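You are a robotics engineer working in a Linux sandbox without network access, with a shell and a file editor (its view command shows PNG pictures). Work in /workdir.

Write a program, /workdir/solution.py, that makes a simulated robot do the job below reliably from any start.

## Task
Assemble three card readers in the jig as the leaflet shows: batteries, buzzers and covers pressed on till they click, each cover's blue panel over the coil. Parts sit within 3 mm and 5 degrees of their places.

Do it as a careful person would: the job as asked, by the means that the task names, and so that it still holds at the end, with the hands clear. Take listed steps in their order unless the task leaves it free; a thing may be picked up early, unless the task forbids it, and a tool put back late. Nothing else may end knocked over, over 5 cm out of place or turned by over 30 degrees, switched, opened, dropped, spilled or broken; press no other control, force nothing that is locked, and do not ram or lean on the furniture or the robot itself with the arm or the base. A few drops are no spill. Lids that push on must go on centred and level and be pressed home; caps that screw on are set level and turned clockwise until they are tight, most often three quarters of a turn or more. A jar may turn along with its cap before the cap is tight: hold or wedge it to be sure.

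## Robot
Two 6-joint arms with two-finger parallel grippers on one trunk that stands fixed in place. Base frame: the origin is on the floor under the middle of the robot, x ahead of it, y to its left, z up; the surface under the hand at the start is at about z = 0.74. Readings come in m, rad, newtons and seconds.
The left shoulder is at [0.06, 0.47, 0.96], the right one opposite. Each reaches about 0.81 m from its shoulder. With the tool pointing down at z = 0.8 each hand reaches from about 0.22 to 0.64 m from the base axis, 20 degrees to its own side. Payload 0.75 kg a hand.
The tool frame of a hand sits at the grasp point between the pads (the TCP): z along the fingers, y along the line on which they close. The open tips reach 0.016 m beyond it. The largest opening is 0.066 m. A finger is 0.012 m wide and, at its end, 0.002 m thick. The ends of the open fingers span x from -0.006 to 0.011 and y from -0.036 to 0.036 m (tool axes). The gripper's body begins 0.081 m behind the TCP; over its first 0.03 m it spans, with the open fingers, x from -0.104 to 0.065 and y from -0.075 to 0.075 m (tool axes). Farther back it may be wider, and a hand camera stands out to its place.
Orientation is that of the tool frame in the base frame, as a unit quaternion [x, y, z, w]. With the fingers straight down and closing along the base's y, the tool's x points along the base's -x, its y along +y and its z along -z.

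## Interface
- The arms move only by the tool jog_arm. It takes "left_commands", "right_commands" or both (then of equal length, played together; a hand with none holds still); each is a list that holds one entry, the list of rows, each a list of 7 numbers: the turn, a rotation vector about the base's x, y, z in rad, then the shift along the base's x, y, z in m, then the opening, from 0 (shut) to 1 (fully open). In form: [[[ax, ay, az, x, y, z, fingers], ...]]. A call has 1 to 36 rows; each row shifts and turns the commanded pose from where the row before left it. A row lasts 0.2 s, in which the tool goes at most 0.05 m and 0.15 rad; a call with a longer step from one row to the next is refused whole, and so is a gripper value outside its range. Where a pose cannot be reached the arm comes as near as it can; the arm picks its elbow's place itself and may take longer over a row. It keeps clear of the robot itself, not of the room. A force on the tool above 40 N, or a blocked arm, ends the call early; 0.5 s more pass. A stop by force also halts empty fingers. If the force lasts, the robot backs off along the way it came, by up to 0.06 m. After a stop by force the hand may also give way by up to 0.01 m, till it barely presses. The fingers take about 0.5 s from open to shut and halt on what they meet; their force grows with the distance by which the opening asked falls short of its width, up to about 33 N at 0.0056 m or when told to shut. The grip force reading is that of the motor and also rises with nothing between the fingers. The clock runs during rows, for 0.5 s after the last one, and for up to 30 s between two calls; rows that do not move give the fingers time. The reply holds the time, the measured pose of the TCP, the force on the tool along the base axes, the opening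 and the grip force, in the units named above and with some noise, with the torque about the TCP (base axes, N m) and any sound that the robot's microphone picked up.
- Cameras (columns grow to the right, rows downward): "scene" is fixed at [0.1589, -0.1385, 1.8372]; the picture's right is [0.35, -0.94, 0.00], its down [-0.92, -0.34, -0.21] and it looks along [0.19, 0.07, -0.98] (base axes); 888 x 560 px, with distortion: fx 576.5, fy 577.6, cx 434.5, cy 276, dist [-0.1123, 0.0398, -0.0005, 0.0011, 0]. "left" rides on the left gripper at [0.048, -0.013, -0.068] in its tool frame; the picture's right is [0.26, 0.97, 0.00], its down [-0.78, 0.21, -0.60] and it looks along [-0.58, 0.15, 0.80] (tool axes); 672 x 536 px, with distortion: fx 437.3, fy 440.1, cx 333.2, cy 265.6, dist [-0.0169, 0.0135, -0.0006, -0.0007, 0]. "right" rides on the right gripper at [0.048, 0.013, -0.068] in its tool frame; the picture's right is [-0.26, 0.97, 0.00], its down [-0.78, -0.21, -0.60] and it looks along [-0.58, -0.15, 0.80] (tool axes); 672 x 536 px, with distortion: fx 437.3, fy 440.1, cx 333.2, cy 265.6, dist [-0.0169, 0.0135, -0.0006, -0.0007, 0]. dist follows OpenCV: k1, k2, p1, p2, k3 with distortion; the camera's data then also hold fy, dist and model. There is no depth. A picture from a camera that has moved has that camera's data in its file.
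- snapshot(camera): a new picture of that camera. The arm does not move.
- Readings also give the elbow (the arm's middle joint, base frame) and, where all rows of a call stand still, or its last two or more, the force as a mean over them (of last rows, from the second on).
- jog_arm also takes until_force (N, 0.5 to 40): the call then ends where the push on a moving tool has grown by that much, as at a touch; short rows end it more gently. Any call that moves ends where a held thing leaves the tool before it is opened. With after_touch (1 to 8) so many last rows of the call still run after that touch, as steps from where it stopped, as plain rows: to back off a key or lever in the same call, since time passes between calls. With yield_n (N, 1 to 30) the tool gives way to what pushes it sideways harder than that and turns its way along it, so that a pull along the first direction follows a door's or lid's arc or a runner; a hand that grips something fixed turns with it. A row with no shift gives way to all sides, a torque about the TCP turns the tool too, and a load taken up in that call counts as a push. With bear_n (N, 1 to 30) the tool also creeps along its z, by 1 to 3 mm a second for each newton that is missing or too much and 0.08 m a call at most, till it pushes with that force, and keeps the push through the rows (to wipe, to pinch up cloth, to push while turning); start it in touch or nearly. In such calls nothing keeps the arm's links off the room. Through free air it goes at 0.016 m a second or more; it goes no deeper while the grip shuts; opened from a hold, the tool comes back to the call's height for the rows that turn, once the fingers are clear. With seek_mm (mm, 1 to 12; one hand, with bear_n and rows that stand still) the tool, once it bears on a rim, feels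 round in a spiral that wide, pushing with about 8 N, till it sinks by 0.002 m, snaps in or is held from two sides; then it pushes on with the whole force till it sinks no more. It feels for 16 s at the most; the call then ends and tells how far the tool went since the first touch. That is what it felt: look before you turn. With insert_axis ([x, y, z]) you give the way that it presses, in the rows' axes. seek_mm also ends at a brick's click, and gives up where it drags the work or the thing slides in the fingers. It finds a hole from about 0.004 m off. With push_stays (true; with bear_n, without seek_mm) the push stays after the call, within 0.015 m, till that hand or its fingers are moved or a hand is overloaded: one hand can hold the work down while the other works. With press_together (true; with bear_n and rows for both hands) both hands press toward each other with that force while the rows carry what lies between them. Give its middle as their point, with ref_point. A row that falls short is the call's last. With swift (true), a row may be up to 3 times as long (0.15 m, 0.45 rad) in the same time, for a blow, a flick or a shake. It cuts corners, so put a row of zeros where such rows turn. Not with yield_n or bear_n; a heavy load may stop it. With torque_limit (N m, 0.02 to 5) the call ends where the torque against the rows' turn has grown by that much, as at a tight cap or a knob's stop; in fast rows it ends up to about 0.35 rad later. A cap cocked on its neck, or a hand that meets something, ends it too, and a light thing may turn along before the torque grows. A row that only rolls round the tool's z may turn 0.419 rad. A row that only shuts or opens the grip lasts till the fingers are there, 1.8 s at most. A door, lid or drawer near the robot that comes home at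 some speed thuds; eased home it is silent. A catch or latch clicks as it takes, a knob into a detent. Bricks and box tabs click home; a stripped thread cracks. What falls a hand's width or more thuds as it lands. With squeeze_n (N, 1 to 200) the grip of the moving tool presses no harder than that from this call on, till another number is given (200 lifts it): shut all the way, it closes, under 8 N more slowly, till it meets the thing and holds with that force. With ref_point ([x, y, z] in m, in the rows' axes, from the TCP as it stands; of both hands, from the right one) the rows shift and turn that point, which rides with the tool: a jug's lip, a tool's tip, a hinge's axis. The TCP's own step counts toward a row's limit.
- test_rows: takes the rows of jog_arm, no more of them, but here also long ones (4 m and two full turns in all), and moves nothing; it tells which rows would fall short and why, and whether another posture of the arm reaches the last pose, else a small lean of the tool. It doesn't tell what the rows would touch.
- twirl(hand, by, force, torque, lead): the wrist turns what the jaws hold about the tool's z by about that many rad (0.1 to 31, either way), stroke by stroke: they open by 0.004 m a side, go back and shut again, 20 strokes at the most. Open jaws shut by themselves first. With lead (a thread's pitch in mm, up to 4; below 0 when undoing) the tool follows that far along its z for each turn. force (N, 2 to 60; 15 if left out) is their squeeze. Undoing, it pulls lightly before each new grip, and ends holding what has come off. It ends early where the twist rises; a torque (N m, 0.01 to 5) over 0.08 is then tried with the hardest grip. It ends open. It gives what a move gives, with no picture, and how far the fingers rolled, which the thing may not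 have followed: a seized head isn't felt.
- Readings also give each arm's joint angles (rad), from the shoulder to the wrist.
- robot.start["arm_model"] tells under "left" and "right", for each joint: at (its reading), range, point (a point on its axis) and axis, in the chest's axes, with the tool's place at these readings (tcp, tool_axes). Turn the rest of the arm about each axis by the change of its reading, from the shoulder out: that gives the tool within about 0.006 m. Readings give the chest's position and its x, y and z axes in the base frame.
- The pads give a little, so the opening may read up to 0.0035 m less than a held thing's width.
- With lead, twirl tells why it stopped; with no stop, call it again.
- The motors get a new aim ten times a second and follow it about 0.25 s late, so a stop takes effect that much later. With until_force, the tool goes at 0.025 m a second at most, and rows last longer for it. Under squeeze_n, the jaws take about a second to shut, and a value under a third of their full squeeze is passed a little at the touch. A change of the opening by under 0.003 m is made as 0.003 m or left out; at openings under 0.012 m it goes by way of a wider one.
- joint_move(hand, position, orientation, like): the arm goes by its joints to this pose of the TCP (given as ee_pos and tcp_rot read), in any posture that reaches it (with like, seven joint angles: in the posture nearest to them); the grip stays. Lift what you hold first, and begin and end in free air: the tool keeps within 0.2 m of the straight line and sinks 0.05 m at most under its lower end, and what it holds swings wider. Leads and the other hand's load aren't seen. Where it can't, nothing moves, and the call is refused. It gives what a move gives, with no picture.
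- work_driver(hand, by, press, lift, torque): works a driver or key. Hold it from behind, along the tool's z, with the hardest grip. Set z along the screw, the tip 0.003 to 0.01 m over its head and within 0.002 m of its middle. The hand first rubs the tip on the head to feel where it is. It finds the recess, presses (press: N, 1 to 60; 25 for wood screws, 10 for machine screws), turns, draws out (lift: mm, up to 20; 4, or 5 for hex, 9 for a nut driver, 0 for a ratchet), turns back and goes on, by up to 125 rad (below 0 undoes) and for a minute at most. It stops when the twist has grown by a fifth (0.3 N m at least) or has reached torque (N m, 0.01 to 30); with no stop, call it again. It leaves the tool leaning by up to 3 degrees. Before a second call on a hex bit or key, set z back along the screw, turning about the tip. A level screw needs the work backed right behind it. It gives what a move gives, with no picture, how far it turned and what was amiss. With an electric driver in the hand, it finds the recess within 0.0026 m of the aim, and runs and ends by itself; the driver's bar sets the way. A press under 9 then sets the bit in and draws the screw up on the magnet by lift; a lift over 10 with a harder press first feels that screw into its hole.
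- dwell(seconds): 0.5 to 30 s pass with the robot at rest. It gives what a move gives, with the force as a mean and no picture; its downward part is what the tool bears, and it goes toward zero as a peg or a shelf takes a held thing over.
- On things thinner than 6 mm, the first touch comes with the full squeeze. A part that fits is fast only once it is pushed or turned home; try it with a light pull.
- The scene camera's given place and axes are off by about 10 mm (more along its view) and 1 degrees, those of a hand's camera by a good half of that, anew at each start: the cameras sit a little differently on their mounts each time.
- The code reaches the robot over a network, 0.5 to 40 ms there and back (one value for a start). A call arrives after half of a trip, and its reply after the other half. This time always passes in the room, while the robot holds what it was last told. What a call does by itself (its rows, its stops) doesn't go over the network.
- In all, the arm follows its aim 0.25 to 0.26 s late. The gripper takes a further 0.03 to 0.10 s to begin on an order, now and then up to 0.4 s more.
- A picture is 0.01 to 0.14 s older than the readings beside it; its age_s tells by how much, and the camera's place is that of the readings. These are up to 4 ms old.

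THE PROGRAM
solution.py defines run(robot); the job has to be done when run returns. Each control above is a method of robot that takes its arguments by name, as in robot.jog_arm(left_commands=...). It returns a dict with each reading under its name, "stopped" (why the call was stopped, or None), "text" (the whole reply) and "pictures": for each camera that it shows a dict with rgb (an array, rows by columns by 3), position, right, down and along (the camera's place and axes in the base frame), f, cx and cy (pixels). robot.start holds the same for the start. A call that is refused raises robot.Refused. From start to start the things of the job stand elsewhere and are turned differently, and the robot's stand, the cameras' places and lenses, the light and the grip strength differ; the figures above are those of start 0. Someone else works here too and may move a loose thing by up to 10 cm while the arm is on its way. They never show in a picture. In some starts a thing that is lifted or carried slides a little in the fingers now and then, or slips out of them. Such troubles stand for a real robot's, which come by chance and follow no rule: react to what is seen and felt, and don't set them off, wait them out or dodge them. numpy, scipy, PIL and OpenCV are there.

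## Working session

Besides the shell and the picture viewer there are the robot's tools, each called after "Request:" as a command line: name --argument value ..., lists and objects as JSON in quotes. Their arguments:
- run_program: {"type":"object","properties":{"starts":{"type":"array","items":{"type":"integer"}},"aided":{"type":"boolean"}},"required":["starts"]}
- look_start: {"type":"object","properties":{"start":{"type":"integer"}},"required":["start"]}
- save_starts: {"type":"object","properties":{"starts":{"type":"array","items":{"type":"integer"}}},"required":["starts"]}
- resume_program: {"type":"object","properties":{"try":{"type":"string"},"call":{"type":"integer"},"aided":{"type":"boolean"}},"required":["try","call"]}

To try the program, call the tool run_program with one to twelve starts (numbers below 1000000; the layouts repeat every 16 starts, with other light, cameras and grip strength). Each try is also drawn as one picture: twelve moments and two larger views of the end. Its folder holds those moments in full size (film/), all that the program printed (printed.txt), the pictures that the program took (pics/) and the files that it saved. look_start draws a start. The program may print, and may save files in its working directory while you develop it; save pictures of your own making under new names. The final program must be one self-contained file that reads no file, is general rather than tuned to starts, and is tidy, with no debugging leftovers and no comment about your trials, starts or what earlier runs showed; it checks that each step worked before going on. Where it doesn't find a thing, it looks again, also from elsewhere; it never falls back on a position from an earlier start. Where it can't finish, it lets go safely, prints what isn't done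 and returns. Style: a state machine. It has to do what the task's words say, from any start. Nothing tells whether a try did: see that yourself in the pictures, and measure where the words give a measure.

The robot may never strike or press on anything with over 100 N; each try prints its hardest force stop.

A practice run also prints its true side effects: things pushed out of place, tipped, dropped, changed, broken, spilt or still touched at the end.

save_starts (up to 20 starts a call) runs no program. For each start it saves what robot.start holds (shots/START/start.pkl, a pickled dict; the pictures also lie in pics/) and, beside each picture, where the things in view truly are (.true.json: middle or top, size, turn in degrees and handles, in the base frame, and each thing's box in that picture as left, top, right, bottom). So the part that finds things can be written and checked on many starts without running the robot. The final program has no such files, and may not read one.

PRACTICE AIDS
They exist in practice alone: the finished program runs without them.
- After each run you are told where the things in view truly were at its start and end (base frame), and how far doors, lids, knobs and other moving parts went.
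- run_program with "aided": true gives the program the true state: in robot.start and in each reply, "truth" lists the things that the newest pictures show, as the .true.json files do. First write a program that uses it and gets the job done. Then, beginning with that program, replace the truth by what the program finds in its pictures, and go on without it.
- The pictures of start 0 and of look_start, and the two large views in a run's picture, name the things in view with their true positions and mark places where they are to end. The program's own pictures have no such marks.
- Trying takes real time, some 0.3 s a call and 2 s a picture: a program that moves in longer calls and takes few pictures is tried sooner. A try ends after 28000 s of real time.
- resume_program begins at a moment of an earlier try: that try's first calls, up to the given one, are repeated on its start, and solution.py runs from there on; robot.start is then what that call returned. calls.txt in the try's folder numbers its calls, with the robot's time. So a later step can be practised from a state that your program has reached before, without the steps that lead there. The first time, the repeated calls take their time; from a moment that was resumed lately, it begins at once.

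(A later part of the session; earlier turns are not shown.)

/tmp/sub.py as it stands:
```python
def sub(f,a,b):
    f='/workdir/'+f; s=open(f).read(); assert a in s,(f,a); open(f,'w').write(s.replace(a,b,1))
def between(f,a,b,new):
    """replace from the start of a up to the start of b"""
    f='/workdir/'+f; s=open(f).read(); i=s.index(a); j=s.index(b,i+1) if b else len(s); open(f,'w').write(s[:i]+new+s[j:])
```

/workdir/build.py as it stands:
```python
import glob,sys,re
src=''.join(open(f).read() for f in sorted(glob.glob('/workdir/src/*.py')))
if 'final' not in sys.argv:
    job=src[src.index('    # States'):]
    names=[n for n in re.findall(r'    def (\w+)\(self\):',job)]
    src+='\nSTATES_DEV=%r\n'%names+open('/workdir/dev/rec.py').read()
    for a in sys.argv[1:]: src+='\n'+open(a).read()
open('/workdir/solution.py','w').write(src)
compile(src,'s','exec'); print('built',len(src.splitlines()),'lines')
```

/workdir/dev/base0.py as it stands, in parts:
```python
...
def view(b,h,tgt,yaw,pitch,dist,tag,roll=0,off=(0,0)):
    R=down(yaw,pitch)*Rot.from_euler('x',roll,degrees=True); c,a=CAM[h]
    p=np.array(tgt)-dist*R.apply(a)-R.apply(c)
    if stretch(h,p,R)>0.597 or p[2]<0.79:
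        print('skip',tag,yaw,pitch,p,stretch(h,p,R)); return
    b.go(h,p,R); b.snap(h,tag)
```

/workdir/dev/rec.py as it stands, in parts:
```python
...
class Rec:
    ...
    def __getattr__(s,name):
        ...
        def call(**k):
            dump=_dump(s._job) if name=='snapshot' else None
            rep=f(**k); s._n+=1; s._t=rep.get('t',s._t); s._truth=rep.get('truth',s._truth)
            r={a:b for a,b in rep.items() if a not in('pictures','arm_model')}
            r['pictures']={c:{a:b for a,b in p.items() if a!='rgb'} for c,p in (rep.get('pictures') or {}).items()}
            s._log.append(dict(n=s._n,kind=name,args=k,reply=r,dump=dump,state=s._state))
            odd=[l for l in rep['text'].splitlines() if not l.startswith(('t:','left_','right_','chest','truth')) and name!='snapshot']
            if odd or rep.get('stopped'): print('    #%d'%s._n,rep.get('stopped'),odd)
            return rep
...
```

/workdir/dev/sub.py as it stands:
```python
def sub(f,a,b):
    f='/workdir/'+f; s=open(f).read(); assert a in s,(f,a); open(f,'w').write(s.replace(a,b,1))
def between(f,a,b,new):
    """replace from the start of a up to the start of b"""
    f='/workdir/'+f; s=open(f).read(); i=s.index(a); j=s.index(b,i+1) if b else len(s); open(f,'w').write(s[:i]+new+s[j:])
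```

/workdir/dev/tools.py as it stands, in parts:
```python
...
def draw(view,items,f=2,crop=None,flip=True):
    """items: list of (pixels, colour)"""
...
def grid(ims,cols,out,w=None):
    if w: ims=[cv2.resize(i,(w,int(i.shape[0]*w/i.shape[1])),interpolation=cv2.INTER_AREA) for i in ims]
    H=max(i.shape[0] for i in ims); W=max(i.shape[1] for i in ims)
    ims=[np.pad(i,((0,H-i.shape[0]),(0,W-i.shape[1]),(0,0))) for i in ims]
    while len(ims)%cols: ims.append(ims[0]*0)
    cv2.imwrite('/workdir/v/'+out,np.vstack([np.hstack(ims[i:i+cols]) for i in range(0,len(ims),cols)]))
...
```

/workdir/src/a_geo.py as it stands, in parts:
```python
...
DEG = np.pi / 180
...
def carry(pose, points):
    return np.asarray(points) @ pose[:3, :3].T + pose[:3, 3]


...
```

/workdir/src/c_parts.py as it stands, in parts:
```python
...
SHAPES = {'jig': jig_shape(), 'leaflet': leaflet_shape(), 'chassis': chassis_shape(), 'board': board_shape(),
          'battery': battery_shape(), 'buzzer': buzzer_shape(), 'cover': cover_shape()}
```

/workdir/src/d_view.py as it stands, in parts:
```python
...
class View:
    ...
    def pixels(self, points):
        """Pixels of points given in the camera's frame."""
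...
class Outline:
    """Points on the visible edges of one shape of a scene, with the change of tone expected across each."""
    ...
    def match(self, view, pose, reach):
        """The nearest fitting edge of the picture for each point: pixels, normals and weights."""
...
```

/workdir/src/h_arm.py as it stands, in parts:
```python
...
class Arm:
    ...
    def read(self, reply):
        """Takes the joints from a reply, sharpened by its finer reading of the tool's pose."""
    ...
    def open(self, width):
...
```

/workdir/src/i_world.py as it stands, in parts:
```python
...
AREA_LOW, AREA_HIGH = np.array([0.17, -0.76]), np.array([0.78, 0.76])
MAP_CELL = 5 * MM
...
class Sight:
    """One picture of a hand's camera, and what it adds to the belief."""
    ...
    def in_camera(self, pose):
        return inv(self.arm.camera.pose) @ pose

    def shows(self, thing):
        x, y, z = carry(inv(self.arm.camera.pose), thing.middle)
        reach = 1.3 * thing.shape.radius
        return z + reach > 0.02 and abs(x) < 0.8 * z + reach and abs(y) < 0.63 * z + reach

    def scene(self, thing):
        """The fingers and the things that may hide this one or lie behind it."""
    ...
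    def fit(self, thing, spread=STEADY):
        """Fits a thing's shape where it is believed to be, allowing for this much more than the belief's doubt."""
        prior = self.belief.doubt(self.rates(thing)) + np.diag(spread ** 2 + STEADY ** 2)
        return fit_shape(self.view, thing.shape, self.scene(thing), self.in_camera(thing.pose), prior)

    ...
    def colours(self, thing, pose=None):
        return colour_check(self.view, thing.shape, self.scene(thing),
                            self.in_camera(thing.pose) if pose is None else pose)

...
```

Request:
run_program --starts '[1,8]' --aided true

```text
start 1: the program ran to its end; ended at 824 s after 645 calls; force stops 0; side effects: none; picture: runs/007_start1/film.png
truly, at the start (base frame, m): reader chassis middle [0.518, 0.267, 0.749], turned -90.0 degrees; reader board middle [0.363, 0.378, 0.756], turned -93.0 degrees; reader chassis middle [0.483, 0.368, 0.749], turned -95.0 degrees; reader board middle [0.363, 0.3, 0.756], turned -88.0 degrees; reader chassis middle [0.559, 0.546, 0.749], turned 1.0 degrees; reader board middle [0.366, 0.223, 0.756], turned -85.0 degrees; battery pack middle [0.267, 0.079, 0.747], turned 162.0 degrees; buzzer middle [0.318, 0.044, 0.747], turned 108.0 degrees; reader cover middle [0.509, -0.177, 0.75], turned -76.0 degrees; battery pack middle [0.375, 0.12, 0.747], turned 39.0 degrees; buzzer middle [0.579, -0.346, 0.747], turned -68.0 degrees; reader cover middle [0.327, -0.109, 0.75], turned 72.0 degrees; battery pack middle [0.585, -0.266, 0.747], turned 100.0 degrees; buzzer middle [0.427, -0.296, 0.747], turned -155.0 degrees; reader cover middle [0.387, -0.392, 0.75], turned 35.0 degrees; leaflet middle [0.685, 0.058, 0.887], turned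 -89.0 degrees
truly, at the end (base frame, m): reader chassis middle [0.508, 0.151, 0.766], turned -90.0 degrees; reader chassis middle [0.507, -0.03, 0.766], turned -90.0 degrees; reader chassis middle [0.507, 0.061, 0.766], turned -90.0 degrees; reader cover middle [0.508, 0.151, 0.777], turned -90.0 degrees; reader cover middle [0.507, -0.03, 0.777], turned -90.0 degrees; reader cover middle [0.507, 0.061, 0.777], turned -90.0 degrees; untested board middle [0.306, -0.746, 0.777], turned -90.0 degrees; untested board middle [0.41, -0.746, 0.777], turned -90.0 degrees; small board tray middle [0.358, -0.82, 0.772], turned -90.0 degrees
cove q0.90 s0, cove q0.92 s2
    #623 None ["left joints allow a turn about the tool's z of: [0.698, -5.236]"]
    #624 None ["left joints allow a turn about the tool's z of: [0.698, -5.236]"]
    #625 None ["left joints allow a turn about the tool's z of: [0.698, -5.236]"]
    #626 None ["left joints allow a turn about the tool's z of: [0.698, -5.236]"]
    #627 None ["left joints allow a turn about the tool's z of: [0.698, -5.236]"]
    #628 None ["left joints allow a turn about the tool's z of: [0.698, -5.236]"]
    settle 5 [-0.6  0.2 -0.6  0.1  0.1  0.1]
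    #629 None ["left joints allow a turn about the tool's z of: [0.698, -5.236]"]
    held #630 q0.90 n506 s0 [ 0.0  0.0  0.0  0.0 -0.0  0.0]
    look #630 l: cove q0.90 s0
    #631 None ["left joints allow a turn about the tool's z of: [0.698, -5.236]"]
    #632 None ["left joints allow a turn about the tool's z of: [0.698, -5.236]"]
    #633 None ["left joints allow a turn about the tool's z of: [0.698, -5.236]"]
    #634 None ["left joints allow a turn about the tool's z of: [0.698, -5.236]"]
    settle 4 [-0.0  0.2 -0.0  0.1 -0.0  0.0]
[#634 804s cpu86] INSERT 
    #635 None ["left joints allow a turn about the tool's z of: [0.698, -5.236]"]
  lowered [-0.9 -0.9  1.0 -0.1  0.0  0.2]
    #636 None ["left joints allow a turn about the tool's z of: [0.698, -5.236]"]
  pressed 4 [-0.7 -0.7  0.8 -0.2 -0.3  0.2] 0
    #637 None ["left joints allow a turn about the tool's z of: [0.698, -5.236]"]
  pressed 8 [-0.8 -1.2  0.6 -0.4 -0.3  0.4] 0
    #638 None ["left joints allow a turn about the tool's z of: [0.698, -5.236]"]
  pressed 13 [-1.0 -1.5  0.4 -0.9 -0.7  0.1] 0
    #639 None ["left joints allow a turn about the tool's z of: [0.698, -5.236]", 'heard: snap']
  pressed 19 [-0.9 -1.3 -0.5 -1.2 -1.1 -0.0] 0
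    #640 None ["left joints allow a turn about the tool's z of: [0.698, -5.236]"]
  pressed 26 [-0.7 -1.8 -0.9 -1.9 -1.7  0.4] 0
    #641 None ["left joints allow a turn about the tool's z of: [0.698, -5.236]"]
[#641 815s cpu86] RELEASE 
    #642 None ["left joints allow a turn about the tool's z of: [0.698, -5.236]"]
    open 58.0 -> 58.0
    #643 None ["left joints allow a turn about the tool's z of: [0.698, -5.236]"]
    unseen #644 chas(506,62)
    look #644 l: jig q0.88 s1, cove q0.99 s4, cove q0.97 s1
  seated (True, False, True) [-1.1 -0.8  0.1  0.4  0.1  0.0]
[#644 817s cpu87] FINISH 
    #645 None ["left joints allow a turn about the tool's z of: [2.967, -2.967]"]
END t=824 calls=645 cpu=87

start 8: the program ran to its end; ended at 542 s after 371 calls; force stops 0; side effects: none; picture: runs/007_start8/film.png
truly, at the start (base frame, m): reader chassis middle [0.432, 0.275, 0.749], turned 78.0 degrees; reader board middle [0.313, 0.383, 0.756], turned -92.0 degrees; reader chassis middle [0.472, 0.372, 0.749], turned -85.0 degrees; reader board middle [0.313, 0.3, 0.756], turned -88.0 degrees; reader chassis middle [0.6, 0.511, 0.749], turned -149.0 degrees; reader board middle [0.311, 0.219, 0.756], turned -90.0 degrees; battery pack middle [0.245, 0.147, 0.747], turned 95.0 degrees; buzzer middle [0.523, -0.384, 0.747], turned 10.0 degrees; reader cover middle [0.559, -0.248, 0.75], turned -60.0 degrees; battery pack middle [0.401, -0.153, 0.747], turned 6.0 degrees; buzzer middle [0.316, -0.101, 0.747], turned -136.0 degrees; reader cover middle [0.328, -0.195, 0.75], turned 168.0 degrees; battery pack middle [0.249, -0.013, 0.747], turned 146.0 degrees; buzzer middle [0.593, -0.373, 0.747], turned -29.0 degrees; reader cover middle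 [0.319, -0.334, 0.75], turned 85.0 degrees; leaflet middle [0.613, 0.06, 0.887], turned -89.0 degrees
truly, at the end (base frame, m): reader chassis middle [0.452, -0.022, 0.772], turned -89.0 degrees; reader board middle [0.313, 0.383, 0.756], turned -92.0 degrees; reader chassis middle [0.447, 0.16, 0.772], turned -90.0 degrees; reader board middle [0.472, 0.07, 0.78], turned -89.0 degrees; reader chassis middle [0.45, 0.07, 0.772], turned -89.0 degrees; reader board middle [0.47, 0.159, 0.779], turned -90.0 degrees; battery pack middle [0.245, 0.147, 0.747], turned 95.0 degrees; buzzer middle [0.523, -0.384, 0.747], turned 10.0 degrees; reader cover middle [0.559, -0.248, 0.75], turned -60.0 degrees; battery pack middle [0.401, -0.153, 0.747], turned 6.0 degrees; buzzer middle [0.316, -0.101, 0.747], turned -136.0 degrees; reader cover middle [0.328, -0.195, 0.75], turned 168.0 degrees; battery pack middle [0.249, -0.013, 0.747], turned 146.0 degrees; reader cover middle [0.319, -0.334, 0.75], turned 85.0 degrees; leaflet middle [0.613, 0.06, 0.887], turned -89.0 degrees

    unseen #341 chas(449,-27)
    unseen #341 chas(449,64)
    unseen #341 boar(470,64)
    look #341 r: jig q0.58 s2, cove q1.00 s1, batt q0.86 s0, buzz q0.93 s0
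search: no board in sight
[#341 494s cpu105] RECOVER 
    #342 None ["left joints allow a turn about the tool's z of: [2.967, -2.967]"]
    #344 None ["left joints allow a turn about the tool's z of: [2.967, -2.967]"]
    look #345 l: 
[#345 499s cpu106] SEARCH 
    #346 None ["right joints allow a turn about the tool's z of: [2.967, -2.967]"]
    #347 None ["left joints allow a turn about the tool's z of: [3.84, -2.094]"]
    unseen #348 chas(449,-27)
    look #348 l: batt q0.86 s0
    #349 None ["left joints allow a turn about the tool's z of: [3.491, -2.443]"]
    unseen #350 chas(446,156)
    look #350 l: 
    #351 None ["left joints allow a turn about the tool's z of: [2.793, -3.142]"]
    look #352 l: 
    #353 None ["left joints allow a turn about the tool's z of: [2.967, -3.142]"]
    look #354 l: 
    #355 None ["left joints allow a turn about the tool's z of: [3.491, -2.618]"]
    unseen #356 chas(446,156)
    look #356 l: boar q0.74 s1
    #357 None ["left joints allow a turn about the tool's z of: [3.84, -2.094]"]
    unseen #358 jig(447,65)
    unseen #358 chas(446,156)
    look #358 l: chas q0.69 s1, chas q0.66 s1, boar q0.93 s0
    #359 None ["left joints allow a turn about the tool's z of: [2.967, -2.967]"]
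    #360 None ["right joints allow a turn about the tool's z of: [2.094, -3.84]"]
    unseen #361 chas(449,64)
    unseen #361 boar(470,64)
    look #361 r: cove q1.00 s0, cove q0.97 s0, buzz q0.88 s0
    #362 None ["right joints allow a turn about the tool's z of: [2.443, -3.491]"]
    unseen #363 buzz(517,-378)
    unseen #363 buzz(587,-366)
    look #363 r: cove q1.00 s0, cove q0.87 s1, batt q0.95 s0
    #364 None ["right joints allow a turn about the tool's z of: [3.142, -2.793]"]
    look #365 r: cove q1.00 s0, buzz q0.93 s0, buzz q0.88 s0
    #366 None ["right joints allow a turn about the tool's z of: [3.142, -2.967]"]
    look #367 r: buzz q0.97 s0, buzz q0.93 s0
    #368 None ["right joints allow a turn about the tool's z of: [2.618, -3.491]"]
    look #369 r: cove q0.66 s0
    #370 None ["right joints allow a turn about the tool's z of: [2.094, -3.84]"]
    unseen #371 chas(449,-27)
    unseen #371 chas(449,64)
    unseen #371 boar(470,64)
    look #371 r: jig q0.59 s1, cove q1.00 s0, batt q0.83 s0, buzz q1.00 s0
search: no board in sight
END t=542 calls=371 cpu=116
```

```bash
cd /workdir; sed -i "s/l.startswith(('t:','left_','right_','chest','truth'))/l.startswith(('t:','left_','right_','chest','truth','left joints','right joints'))/" dev/rec.py
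grep -v "joints allow" runs/007_start1/printed.txt | grep -E "APPROACH|lowered|pressed|seated|snap|: the|no best|forget" | cut -c1-120 | head -150
```

```text
[#26 51s cpu23] APPROACH left chas(514,271) pitch 0 -> nest 0 cost 0.0
  lowered [ 0.9  0.6  1.0  0.3 -0.0  0.3]
  pressed 4 [ 0.9  0.6  0.9  0.3 -0.0  0.3] 0
  seated (True, True, True) [ 0.2  0.9  0.6  0.1 -0.2  0.1]
[#56 84s cpu30] APPROACH left chas(554,550) pitch -10 -> nest 1 cost 0.1
  lowered [ 0.7  0.6  0.9  0.1 -0.2 -0.1]
  pressed 4 [ 0.9  0.6  0.8  0.1 -0.3 -0.0] 0
  seated (True, True, True) [ 0.5  0.1  0.2 -0.3  0.1 -0.1]
[#94 133s cpu36] APPROACH left chas(479,371) pitch -40 -> nest 2 cost 3.5
  lowered [ 0.1  0.5  0.8  0.2 -0.1  0.1]
  pressed 4 [ 0.3  0.2  0.0 -0.6 -0.4  0.3] 0
  seated (True, True, True) [ 0.3 -0.3 -0.1 -0.5 -0.4 -0.2]
[#125 172s cpu41] APPROACH left boar(363,227) pitch 0 -> nest 0 cost 0.0
  lowered [ 0.3 -0.2  1.9  0.1 -0.3 -0.1]
  pressed 4 [ 0.5 -0.2  1.8  0.1 -0.3 -0.1] 0
  seated (True, True, True) [ 0.2 -0.0  2.7 -0.4 -0.5 -0.1]
[#157 207s cpu44] APPROACH left boar(359,381) pitch -40 -> nest 1 cost 1.3
no best tool
  lowered [ 0.9  1.7  2.7  0.1 -0.2  0.0]
  pressed 4 [ 0.6  1.3  2.2 -0.5 -0.7  0.5] 0
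  seated (True, True, True) [ 0.3  0.8  2.7 -0.1 -1.0  0.4]
[#190 244s cpu47] APPROACH left boar(359,304) pitch 0 -> spot [370.0   0.0] cost 6.8
[#216 276s cpu49] APPROACH right boar(370,-1) pitch -25 -> nest 2 cost 0.7
  lowered [-1.9  1.0  2.6  0.1  0.3  0.2]
  pressed 4 [-1.6  1.0  2.3 -0.4  0.6  0.3] 0
  seated (True, True, True) [-0.6  0.7  2.7 -0.1 -0.3  0.1]
[#251 316s cpu52] APPROACH left batt(373,123) pitch 0 -> nest 0 cost 0.0
  lowered [ 0.1 -0.9  1.3  0.1 -0.3 -0.0]
  pressed 4 [-0.1 -1.0  0.9  0.2 -0.3 -0.0] 0
  pressed 8 [-0.3 -1.0  0.7  0.4 -0.3 -0.4] 0
  pressed 13 [-0.5 -0.6 -0.4  0.6 -0.4 -0.5] 0
  pressed 19 [-0.9 -0.7 -0.4  0.6 -0.2 -0.6] 0
  pressed 26 [-1.2 -0.7 -0.7  0.8  0.0 -0.6] 0
  seated (True, True, True) [-0.3 -0.1  0.6  1.0  0.1 -0.1]
[#290 363s cpu55] APPROACH left batt(266,81) pitch 0 -> nest 1 cost 0.0
  lowered [ 0.6 -0.1  0.6  0.2 -0.3 -0.1]
  pressed 4 [ 0.7  0.2  0.1  0.3 -0.3 -0.1] 0
  pressed 8 [ 0.4 -0.1 -0.1  0.3 -0.3 -0.1] 0
  pressed 13 [ 0.6 -0.1 -1.2  0.4 -0.3 -0.2] 0
  pressed 19 [ 0.4 -0.1 -1.4  0.6 -0.1 -0.3] 0
  pressed 26 [-0.0  0.1 -1.8  0.7 -0.0 -0.5] 0
  seated (True, True, True) [ 0.2  0.2  0.7  0.5 -0.1  0.7]
[#329 416s cpu59] APPROACH right batt(586,-262) pitch -15 -> nest 2 cost 0.3
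no best tool
  lowered [-1.8  0.5  7.0 -0.0  0.6 -0.0]
  pressed 4 [-1.7  0.3  7.0  0.6  0.1  0.3] 0
  pressed 8 [-1.3  0.0  6.6  1.8 -0.9  1.3] 0
  pressed 13 [-0.6 -0.1  6.3  2.6 -2.0  0.7] 0
  pressed 19 [ 0.5  0.0  6.2  4.3 -3.7  1.6] 0
  pressed 26 [ 1.0  0.1  5.8  6.1 -5.4  2.2] 0
  seated (True, True, True) [ 0.1 -0.2  0.4  0.9 -0.9 -0.1]
[#365 457s cpu61] APPROACH left buzz(317,46) pitch 0 -> nest 0 cost 0.3
  lowered [-0.6 -0.3 -1.4  0.0  0.1 -0.2]
  pressed 4 [-0.9 -0.9 -3.4 -0.2  0.1  0.1] 0
  pressed 8 [-0.8 -1.1 -3.8 -0.5 -0.3  0.5] 0
  pressed 13 [-0.9 -1.1 -4.3 -1.0 -0.9  1.3] 0
  pressed 19 [-0.7 -1.0 -4.8 -1.6 -1.7  2.2] 0
  pressed 26 [-0.2 -1.6 -5.1 -2.3 -2.7  3.2] 0
  seated (True, True, True) [-0.4 -0.2  0.4 -0.2 -0.3 -0.0]
[#406 504s cpu64] APPROACH right buzz(579,-342) pitch -10 -> nest 2 cost 0.4
  lowered [-0.7  2.8  3.9  0.5  0.3 -0.4]
  pressed 4 [-0.3  2.9  3.2  0.5  0.3 -0.5] 0
  pressed 8 [ 0.1  2.7  2.9  0.5  0.3 -0.5] 0
  pressed 13 [ 0.3  2.1  2.6  0.3  0.3 -0.5] 0
  pressed 19 [ 0.7  1.9  1.4  0.3  0.2 -0.5] 0
  pressed 26 [ 1.2  1.0  0.3 -0.1  0.2 -0.6] 0
  seated (True, True, True) [ 0.3 -0.2 -1.1  1.6 -0.2 -0.0]
[#447 550s cpu66] APPROACH right buzz(427,-292) pitch -25 -> nest 1 cost 1.0
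  lowered [ 1.1 -0.5  0.0  0.1 -0.0  0.0]
  pressed 4 [ 1.1 -0.5 -0.3 -0.1  0.1 -0.2] 0
  pressed 8 [ 0.9 -0.6 -0.4 -0.5  0.6 -0.4] 0
  pressed 13 [ 1.1 -0.8 -0.3 -1.2  1.0 -0.7] 0
  pressed 19 [ 2.0 -2.6 -1.3 -2.3  1.4 -1.3] 0
  pressed 26 [ 4.0 -6.3 -4.2 -3.8  1.2 -2.0] 0
  seated (True, True, True) [-0.1  0.1  0.3 -0.1 -0.2  0.0]
[#482 596s cpu71] APPROACH right cove(326,-106) pitch -20 -> nest 2 cost 0.5
  lowered [-0.4  0.9  1.0  0.4  0.2  0.2]
  pressed 4 [-0.2  0.6  0.8 -0.2  0.6 -0.2] 0
  pressed 8 [-0.0  0.6  0.5 -0.7  1.0 -0.4] 0
  pressed 13 [ 0.4  0.2 -0.5 -1.5  1.7 -0.5] 0
  pressed 19 [ 0.8 -0.3 -0.7 -2.5  2.5 -0.9] 0
  pressed 26 [ 0.9 -1.1 -1.7 -3.8  3.6 -1.5] 0
  seated (True, False, True) [ 0.1  0.1 -0.1  0.3  0.7 -0.2]
[#516 643s cpu76] APPROACH right cove(508,-174) pitch 0 -> spot [340.0 -10.0] cost 6.0
[#541 680s cpu79] APPROACH left cove(339,-10) pitch 0 -> nest 0 cost 0.0
  lowered [-0.3  0.8  0.2  0.2  0.1  0.1]
  pressed 4 [-0.1  1.0  0.1  0.3  0.0  0.1] 0
  pressed 8 [-0.2  0.9 -0.2  0.6 -0.2  0.1] 0
  pressed 13 [-0.9  0.6 -0.3  0.5  0.0  0.1] 0
  pressed 19 [-0.8  0.4 -1.3  0.4  0.1  0.1] 0
  pressed 26 [-0.8  0.5 -1.6  0.5  0.1  0.0] 0
  seated (True, False, True) [-0.8  0.6 -0.5  0.3  0.1  0.2]
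[#580 734s cpu82] APPROACH right cove(387,-389) pitch 0 -> spot [340.0 -10.0] cost 6.2
[#605 767s cpu84] APPROACH left cove(339,-9) pitch -10 -> nest 1 cost 0.2
  lowered [-0.9 -0.9  1.0 -0.1  0.0  0.2]
  pressed 4 [-0.7 -0.7  0.8 -0.2 -0.3  0.2] 0
  pressed 8 [-0.8 -1.2  0.6 -0.4 -0.3  0.4] 0
  pressed 13 [-1.0 -1.5  0.4 -0.9 -0.7  0.1] 0
  pressed 19 [-0.9 -1.3 -0.5 -1.2 -1.1 -0.0] 0
  pressed 26 [-0.7 -1.8 -0.9 -1.9 -1.7  0.4] 0
  seated (True, False, True) [-1.1 -0.8  0.1  0.4  0.1  0.0]
```

View /workdir/runs/007_start1/film.png

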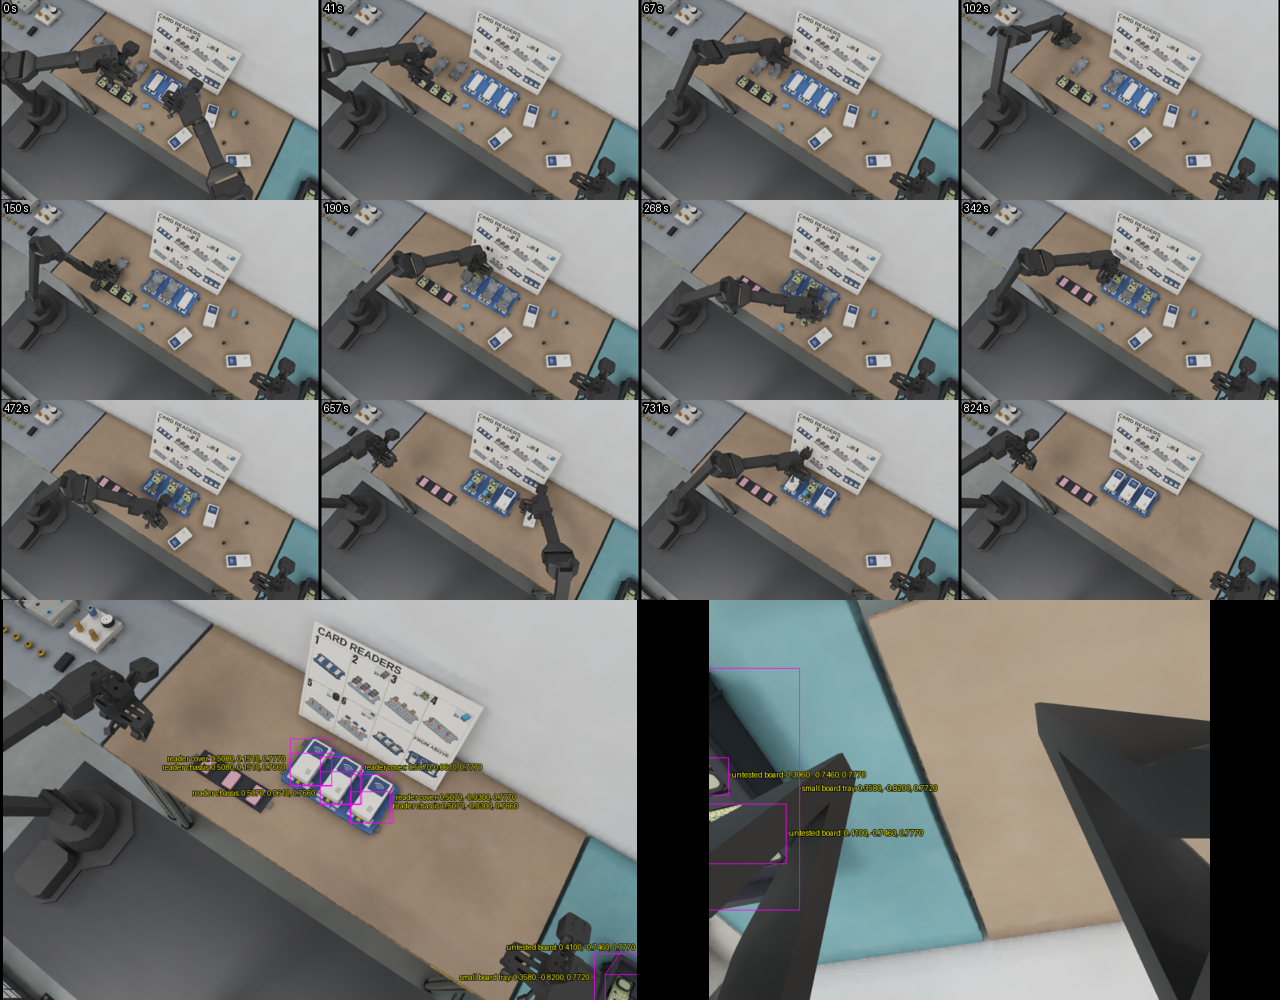

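```bash
cd /workdir; cat > pl <<'E'
#!/bin/bash
# pl RUN : printed log without noise
sed -E 's/"(left|right) joints allow[^"]*",? ?//' /workdir/runs/$1*/printed.txt | grep -v -E '^    #[0-9]+ None \[\]'
E
chmod +x pl; ./pl 007_start1 | grep -E -A1 "None \[" | cut -c1-100 | head -60; ./pl 007_start8 | head -120 | cut -c1-200
```

```text
    #284 None ['heard: snap']
  pressed 13 [-0.5 -0.6 -0.4  0.6 -0.4 -0.5] 0
--
    #323 None ['heard: snap']
  pressed 13 [ 0.6 -0.1 -1.2  0.4 -0.3 -0.2] 0
--
    #442 None ['heard: snap']
  pressed 19 [ 0.7  1.9  1.4  0.3  0.2 -0.5] 0
--
    #510 None ['heard: snap']
  pressed 13 [ 0.4  0.2 -0.5 -1.5  1.7 -0.5] 0
--
    #575 None ['heard: snap']
  pressed 19 [-0.8  0.4 -1.3  0.4  0.1  0.1] 0
--
    #639 None ['heard: snap']
  pressed 19 [-0.9 -1.3 -0.5 -1.2 -1.1 -0.0] 0
[#0 0s cpu3] SURVEY 
    look #0 l: 
    new chas(474,373) chas q0.67 s1
    new chas(603,504) chas q0.79 s7
    new chas(432,272) chas q0.71 s7
    look #0 r: 
    new jig(449,67) leaf q0.90 s0
    new cove(324,-191) cove q1.00 s1
    new cove(557,-239) cove q1.00 s0
    new batt(396,-146) batt q0.96 s2
    new buzz(310,-97) buzz q0.89 s0
    look #5 r: jig q0.86 s1, cove q1.00 s1, buzz q0.83 s0
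    new cove(313,-327) cove q0.96 s1
    look #7 r: cove q1.00 s1, cove q0.90 s2, batt q0.93 s0
    look #9 r: cove q1.00 s1
    new buzz(517,-375) buzz q0.96 s0
    new buzz(586,-362) buzz q0.92 s0
    look #11 r: buzz q0.94 s0, buzz q0.97 s0
    look #13 r: cove q0.81 s1
    look #15 r: jig q0.75 s5, batt q0.79 s0, buzz q0.93 s1
    look #18 l: 
    new boar(319,293) boar q0.82 s2
    new boar(316,213) boar q0.84 s2
    new batt(250,142) batt q0.91 s1
    look #20 l: boar q0.94 s8, boar q0.85 s2
    unseen #22 chas(472,367)
    look #22 l: 
    look #24 l: chas q0.73 s2
    look #26 l: chas q0.73 s1, chas q0.72 s2
    unseen #28 jig(446,67)
    look #28 l: chas q0.78 s1, chas q0.75 s0
[#28 52s cpu23] APPROACH left chas(474,366) pitch 0 -> nest 0 cost 0.0
    look #30 l: chas q0.79 s0
    open 66.0 -> 65.9
[#30 58s cpu24] GRIP 
    settle 1 [ 1.1  0.3 -0.1  0.0  0.1 -0.3]
    settle 0 [ 0.8  0.4 -0.0 -0.0  0.1 -0.2]
    settle 3 [ 0.2 -0.0  0.4 -0.1 -0.1 -0.1]
    open 0.0 -> 52.6
    held #42 q0.72 n1989 s0 [-0.0 -0.2  0.4  0.0 -0.2 -0.2]
[#42 70s cpu25] ALIGN 
    held #44 q0.74 n1989 s0 [-0.0 -0.0 -0.0 -0.0  0.0  0.0]
    look #44 l: chas q0.74 s0, chas q0.69 s0
    settle 5 [-0.5  0.5 -0.5  0.1  0.1  0.3]
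    held #52 q0.68 n1990 s0 [-0.0  0.0 -0.0  0.0  0.1  0.0]
    look #52 l: chas q0.68 s0
    settle 5 [ 0.5 -1.0  1.1 -0.2 -0.2  0.0]
[#57 85s cpu27] INSERT 
  lowered [ 1.5  1.0  6.5  0.5 -0.4 -0.0]
  pressed 4 [ 1.4  1.0  6.5  0.5 -0.4 -0.0] 0
[#60 89s cpu27] RELEASE 
    open 58.0 -> 57.6
    unseen #63 jig(446,67)
    unseen #63 jig(446,67)
    look #63 l: chas q0.61 s8, chas q0.71 s0
  seated (False, False, True) [ 0.0  0.0  5.4  0.2 -0.1  0.1]
[#63 92s cpu30] APPROACH left chas(603,504) pitch 0 -> nest 1 cost 0.0
    look #65 l: chas q0.73 s0
    open 66.0 -> 65.5
[#65 101s cpu31] GRIP 
    settle 2 [-0.2 -0.8 -1.8 -0.1  0.0 -0.1]
    settle 0 [-0.1 -0.6 -1.6 -0.1  0.0 -0.1]
    settle 2 [-0.1  0.6 -0.1 -0.1  0.0  0.0]
    open 0.0 -> 52.6
    held #77 q0.67 n1775 s0 [ 0.0 -0.3  0.2  0.1 -0.1 -0.1]
[#77 113s cpu32] ALIGN 
    held #79 q0.75 n1774 s0 [-0.0 -0.0  0.0 -0.0  0.0  0.0]
    look #79 l: chas q0.75 s0, chas q0.74 s0
    settle 0 [ 0.3  0.1  0.1 -0.0 -0.0 -0.1]
    held #82 q0.73 n1778 s0 [-0.0 -0.0  0.0 -0.0 -0.0  0.0]
    look #82 l: chas q0.73 s0
    settle 5 [ 0.9 -0.7  0.7 -0.1 -0.1 -0.0]
[#87 128s cpu33] INSERT 
  lowered [ 2.9  2.5  5.6  0.5 -0.3 -0.1]
  pressed 4 [ 2.9  2.5  5.6  0.5 -0.3 -0.0] 0
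[#90 131s cpu33] RELEASE 
    open 58.0 -> 57.6
    unseen #93 jig(447,66)
    unseen #93 jig(447,66)
    look #93 l: chas q0.67 s4, chas q0.65 s0
  seated (False, False, True) [ 3.0  2.3  5.1  0.2 -0.2 -0.1]
[#93 133s cpu34] APPROACH left chas(433,270) pitch 25 -> nest 2 cost 3.1
    look #96 l: chas q0.77 s1, boar q0.73 s3, boar q0.75 s1
    open 66.0 -> 65.5
[#96 143s cpu35] GRIP 
    settle 3 [ 1.4  0.4  0.7 -0.3 -0.1  0.0]
    settle 5 [ 0.8 -1.3  1.7  0.0 -0.4  0.0]
    settle 2 [-0.0 -0.4  0.1 -0.1  0.1  0.0]
    open 0.0 -> 52.6
    held #114 q0.71 n2430 s0 [-0.0  0.3  0.0 -0.0  0.2  0.1]
[#114 159s cpu37] ALIGN 
    held #117 q0.74 n2415 s0 [ 0.0 -0.3  0.1 -0.1 -0.0  0.0]
    look #117 l: chas q0.74 s0
    settle 4 [ 1.9 -3.6  3.9 -0.9 -0.3  0.2]
    held #124 q0.72 n2415 s0 [ 0.0 -0.1  0.0 -0.0 -0.0  0.0]
    look #124 l: chas q0.72 s0
    settle 2 [0.3 0.2 0.3 0.0 0.0 0.1]
[#126 178s cpu38] INSERT 
  lowered [ 2.5  1.5  5.9  0.6 -0.4 -0.5]
  pressed 4 [ 2.4  1.6  5.9  0.4 -0.7 -0.5] 0
[#129 182s cpu38] RELEASE 
    open 58.0 -> 57.6
    unseen #132 jig(447,66)
    unseen #132 jig(447,66)
    look #132 l: chas q0.76 s13, chas q0.58 s1
  seated (False, False, True) [ 1.0  0.6  4.3 -0.1  0.1 -0.6]
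[#132 184s cpu39] APPROACH left boar(311,216) pitch 0 -> nest 0 cost 0.0
    look #134 l: boar q0.78 s2, boar q0.65 s1, batt q0.69 s1
    open 54.0 -> 53.6
[#134 193s cpu40] GRIP 
    settle 2 [ 0.6  0.3 -0.7 -0.3  0.1  0.3]
    settle 0 [ 0.7 -0.2 -0.5 -0.5  0.0  0.2]
    settle 1 [ 0.3 -0.7  0.1 -0.1 -0.2 -0.4]
    open 0.0 -> 41.0
    held #145 q0.63 n573 s1 [-0.1 -0.2  0.9  0.1  2.5 -0.5]
[#145 203s cpu40] ALIGN 
no best tool
    held #147 q0.53 n577 s1 [-0.1  0.1  0.2 -0.2  0.5  0.1]
    unseen #147 chas(446,156)
    look #147 l: boar q0.53 s1, chas q0.68 s0
```

```bash
cd /workdir; ls runs/007_start8/pics | sed -n 5,12p; cat > dev/rp.py <<'E'
exec(open('/workdir/dev/tools.py').read())
import io
_G=globals()
def mmdeg(e): return np.asarray(e)*([1e3]*3+[1/DEG]*3)
_CELLS=np.dstack(np.meshgrid(*(np.arange(a,b,MAP_CELL) for a,b in zip(AREA_LOW,AREA_HIGH))))
class _U(pickle.Unpickler):
    def persistent_load(s,p):
        k,v=p
        return {'cls':lambda:_G[v],'shape':lambda:SHAPES[v],'robot':lambda:None,'planner':lambda:None,'cells':lambda:_CELLS}[k]()
class Run:
    def __init__(s,name):
        s.dir=glob.glob(f'/workdir/runs/{name}')[0]; d=pickle.load(open(s.dir+'/log.pkl','rb')); s.log=d['log']; s.start=d['start']; s.end=d['end']
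        s.by={e['n']:e for e in s.log}; s.snaps=[e['n'] for e in s.log if e['kind']=='snapshot']
    def job(s,n):
        j=_U(io.BytesIO(s.by[n]['dump'] if n else s.end)).load(); return j
    def pic(s,n):
        e=s.by[n]; h=e['args']['camera']; p=dict(e['reply']['pictures'][h]); p['rgb']=cv2.imread(f'{s.dir}/pics/{n:03d}_{h}.png')[:,:,::-1].copy(); return h,p
    def sight(s,n):
        j=s.job(n); h,p=s.pic(n); w=j.world; arm=w.arms[h=='right']; S=Sight(w,arm,p); S.job=j; return S
def overlay(S,things=None,f=1,poses=None,crop=None,flip=False):
    items=[]
    for k,th in enumerate(things or S.world.things):
        if S.shows(th):
            P=S.in_camera(th.pose) if poses is None else poses[k]
            o=Outline(S.view,[(th.shape,P)]+S.scene(th),0); px=S.view.pixels(carry(P,o.points))
            if len(px)==0: continue
            fo,no,w=o.match(S.view,P,3); ok=(np.abs(((fo-px)*no).sum(1))<1.2)&(w>0.1)
            items+=[(px[ok],(0,255,0)),(px[~ok],(0,0,255))]
    return draw(S.view,items,f,crop,flip)
E
cat > /tmp/a.py <<'E'
exec(open('/workdir/dev/rp.py').read())
R=Run('007_start8'); ims=[]
for n in (28,44,63,93):
    S=R.sight(n); j=S.world.jig; f=S.fit(j); print(n,f.quality,f.count,f.surprise,S.colours(j),S.colours(j,f.pose),S.arm.bench_colour)
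    ims.append(overlay(S,[j],poses=[f.pose]))
grid(ims,2,'a.png')
E
python3 /tmp/a.py
```

```text
000_scene.json
000_scene.png
007_right.json
007_right.png
009_right.json
009_right.png
012_right.json
012_right.png
28 0.012185833968012186 1313 1.3153761833936466 (np.float64(0.7348242811501597), np.float64(0.022354762550105038)) (np.float64(0.7198697068403909), np.float64(0.018226573747447076)) [ 5.252  0.075 -0.115][ WARN:0@0.657] global loadsave.cpp:275 findDecoder imread_('/workdir/runs/007_start8/pics/044_left.png'): can't open/read file: check file path/integrity
Traceback (most recent call last):
  File "/tmp/a.py", line 4, in <module>
    S=R.sight(n); j=S.world.jig; f=S.fit(j); print(n,f.quality,f.count,f.surprise,S.colours(j),S.colours(j,f.pose),S.arm.bench_colour)
  File "<string>", line 19, in sight
  File "<string>", line 17, in pic
TypeError: 'NoneType' object is not subscriptable
```

View /workdir/v/a.png

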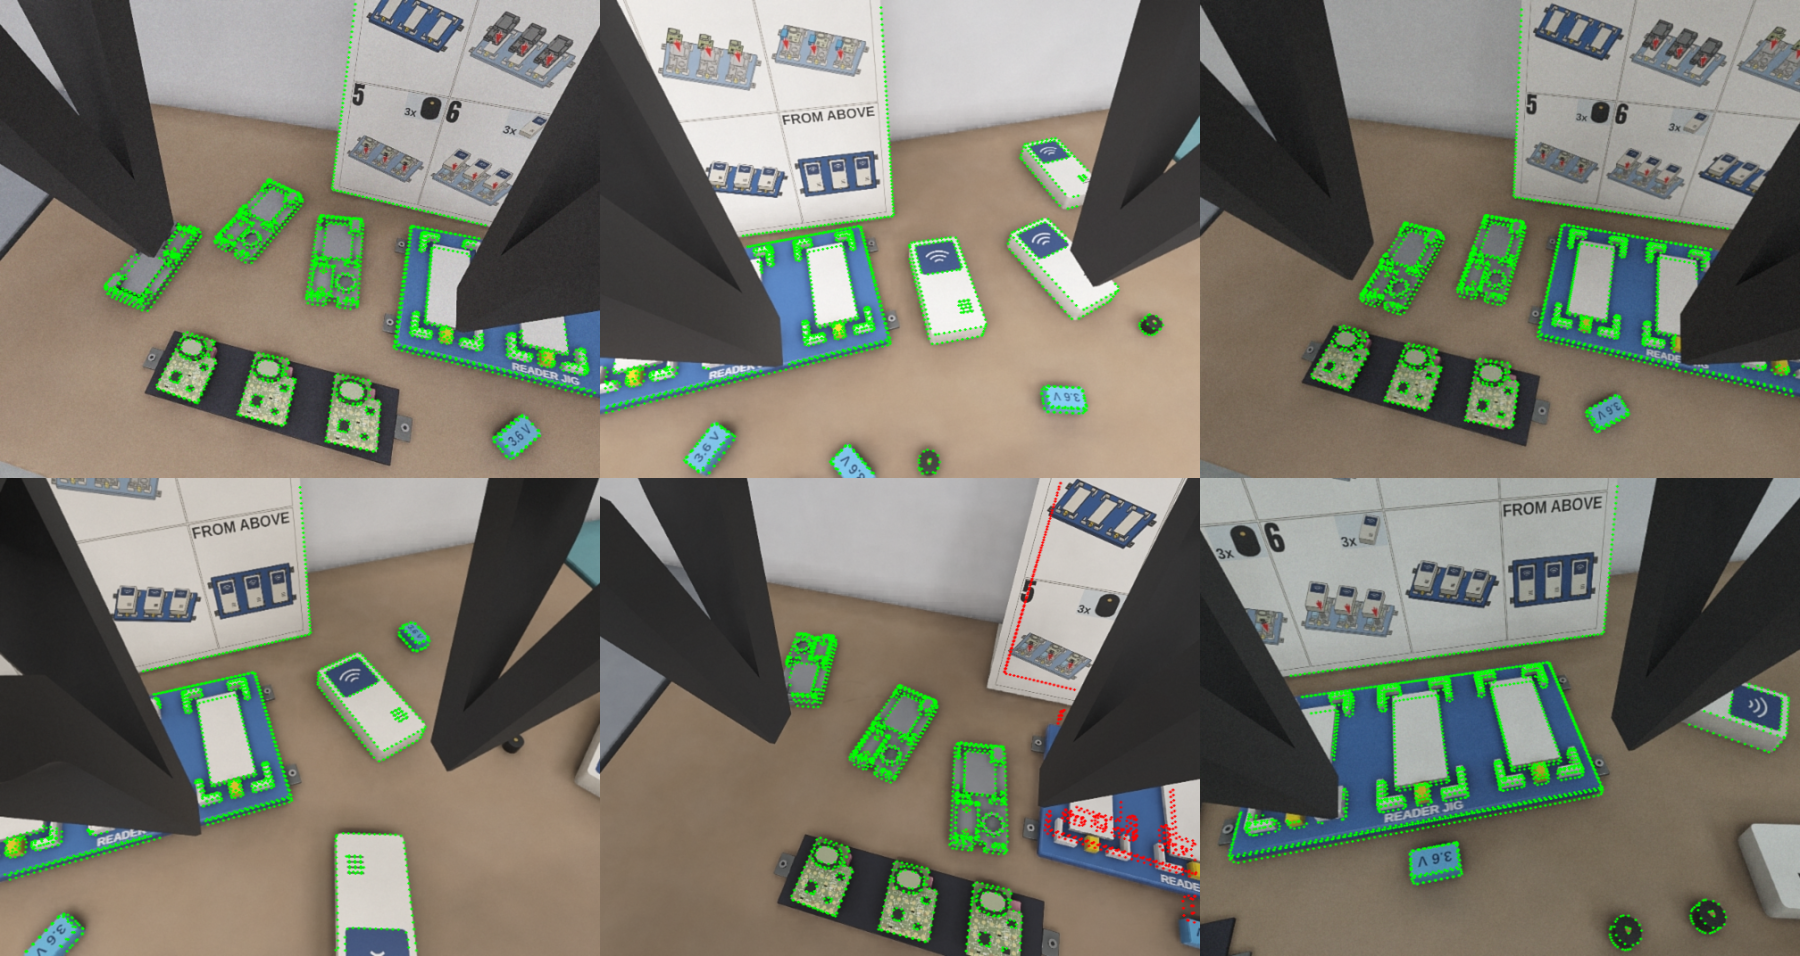

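```bash
cd /workdir; ls runs/007_start8/pics/*.png | wc -l; ls runs/007_start8/pics/*.png | xargs -n1 basename | tr '\n' ' ' | cut -c1-900; echo; cat > /tmp/a.py <<'E'
exec(open('/workdir/dev/rp.py').read())
R=Run('007_start8'); print(len(R.snaps),R.snaps[:40])
E
python3 /tmp/a.py; head -12 runs/007_start8/calls.txt
```

```text
122
000_left.png 000_right.png 000_scene.png 007_right.png 009_right.png 012_right.png 014_right.png 017_right.png 019_right.png 023_left.png 026_left.png 028_left.png 031_left.png 033_left.png 036_left.png 039_left.png 043_left.png 053_left.png 055_left.png 064_left.png 077_left.png 080_left.png 085_left.png 093_left.png 096_left.png 099_left.png 111_left.png 115_left.png 121_left.png 135_left.png 139_left.png 146_left.png 155_left.png 158_left.png 163_left.png 170_left.png 172_left.png 180_left.png 188_left.png 190_left.png 193_left.png 202_left.png 204_left.png 213_left.png 225_left.png 227_left.png 230_left.png 232_left.png 234_left.png 236_left.png 238_left.png 242_right.png 244_right.png 246_right.png 248_right.png 251_right.png 253_right.png 257_left.png 260_left.png 263_left.png 265_left.png 267_left.png 269_left.png 271_left.png 275_right.png 277_right.png 279_right.png 281_right.pn

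119 [5, 7, 9, 11, 13, 15, 18, 20, 22, 24, 26, 28, 30, 34, 42, 44, 52, 63, 65, 70, 77, 79, 82, 93, 96, 102, 114, 117, 124, 132, 134, 139, 145, 147, 155, 162, 164, 167, 175, 177]
1 7.9 s joint_move
2 10.0 s jog_arm
3 10.8 s joint_move
4 12.9 s jog_arm
5 13.0 s snapshot
6 16.4 s jog_arm
7 16.4 s snapshot
8 20.5 s jog_arm
9 20.5 s snapshot
10 23.1 s jog_arm
11 23.1 s snapshot
12 25.8 s jog_arm
```

```bash
cd /workdir; python3 - <<'E'
exec(open('/workdir/dev/sub.py').read())
sub('dev/rp.py',"cv2.imread(f'{s.dir}/pics/{n:03d}_{h}.png')","cv2.imread(s.files[s.snaps.index(n)])")
sub('dev/rp.py',"    def job(s,n):","        s.files=sorted([f for f in glob.glob(s.dir+'/pics/*.png') if int(os.path.basename(f).split('_')[0])>0],key=lambda f:int(os.path.basename(f).split('_')[0]))[-len(s.snaps):]\n    def job(s,n):")
E
cat > /tmp/a.py <<'E'
exec(open('/workdir/dev/rp.py').read())
R=Run('007_start8'); ims=[]
for n in (28,44,63,93):
    S=R.sight(n); j=S.world.jig; f=S.fit(j); print(n,f.quality,f.count,f.surprise,np.array(S.colours(j)),np.array(S.colours(j,f.pose)),S.arm.bench_colour)
    ims.append(overlay(S,[j],poses=[f.pose]))
grid(ims,2,'a.png')
E
python3 /tmp/a.py
```

```text
28 0.7282850779510023 1347 33.32756675179518 [0.735 0.43 ] [0.729 0.711] [ 5.214  0.078 -0.122]
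44 0.6521739130434783 69 8.159598404594835 [0.067 0.327] [0.062 0.438] [ 5.059  0.092 -0.144]
63 0.43891402714932126 221 8.790322402383897 [0.113 0.358] [0.098 0.583] [ 5.116  0.092 -0.137]
93 0.4560530679933665 603 30.429291238617754 [0.15  0.648] [0.16  0.638] [ 4.984  0.103 -0.145]
```

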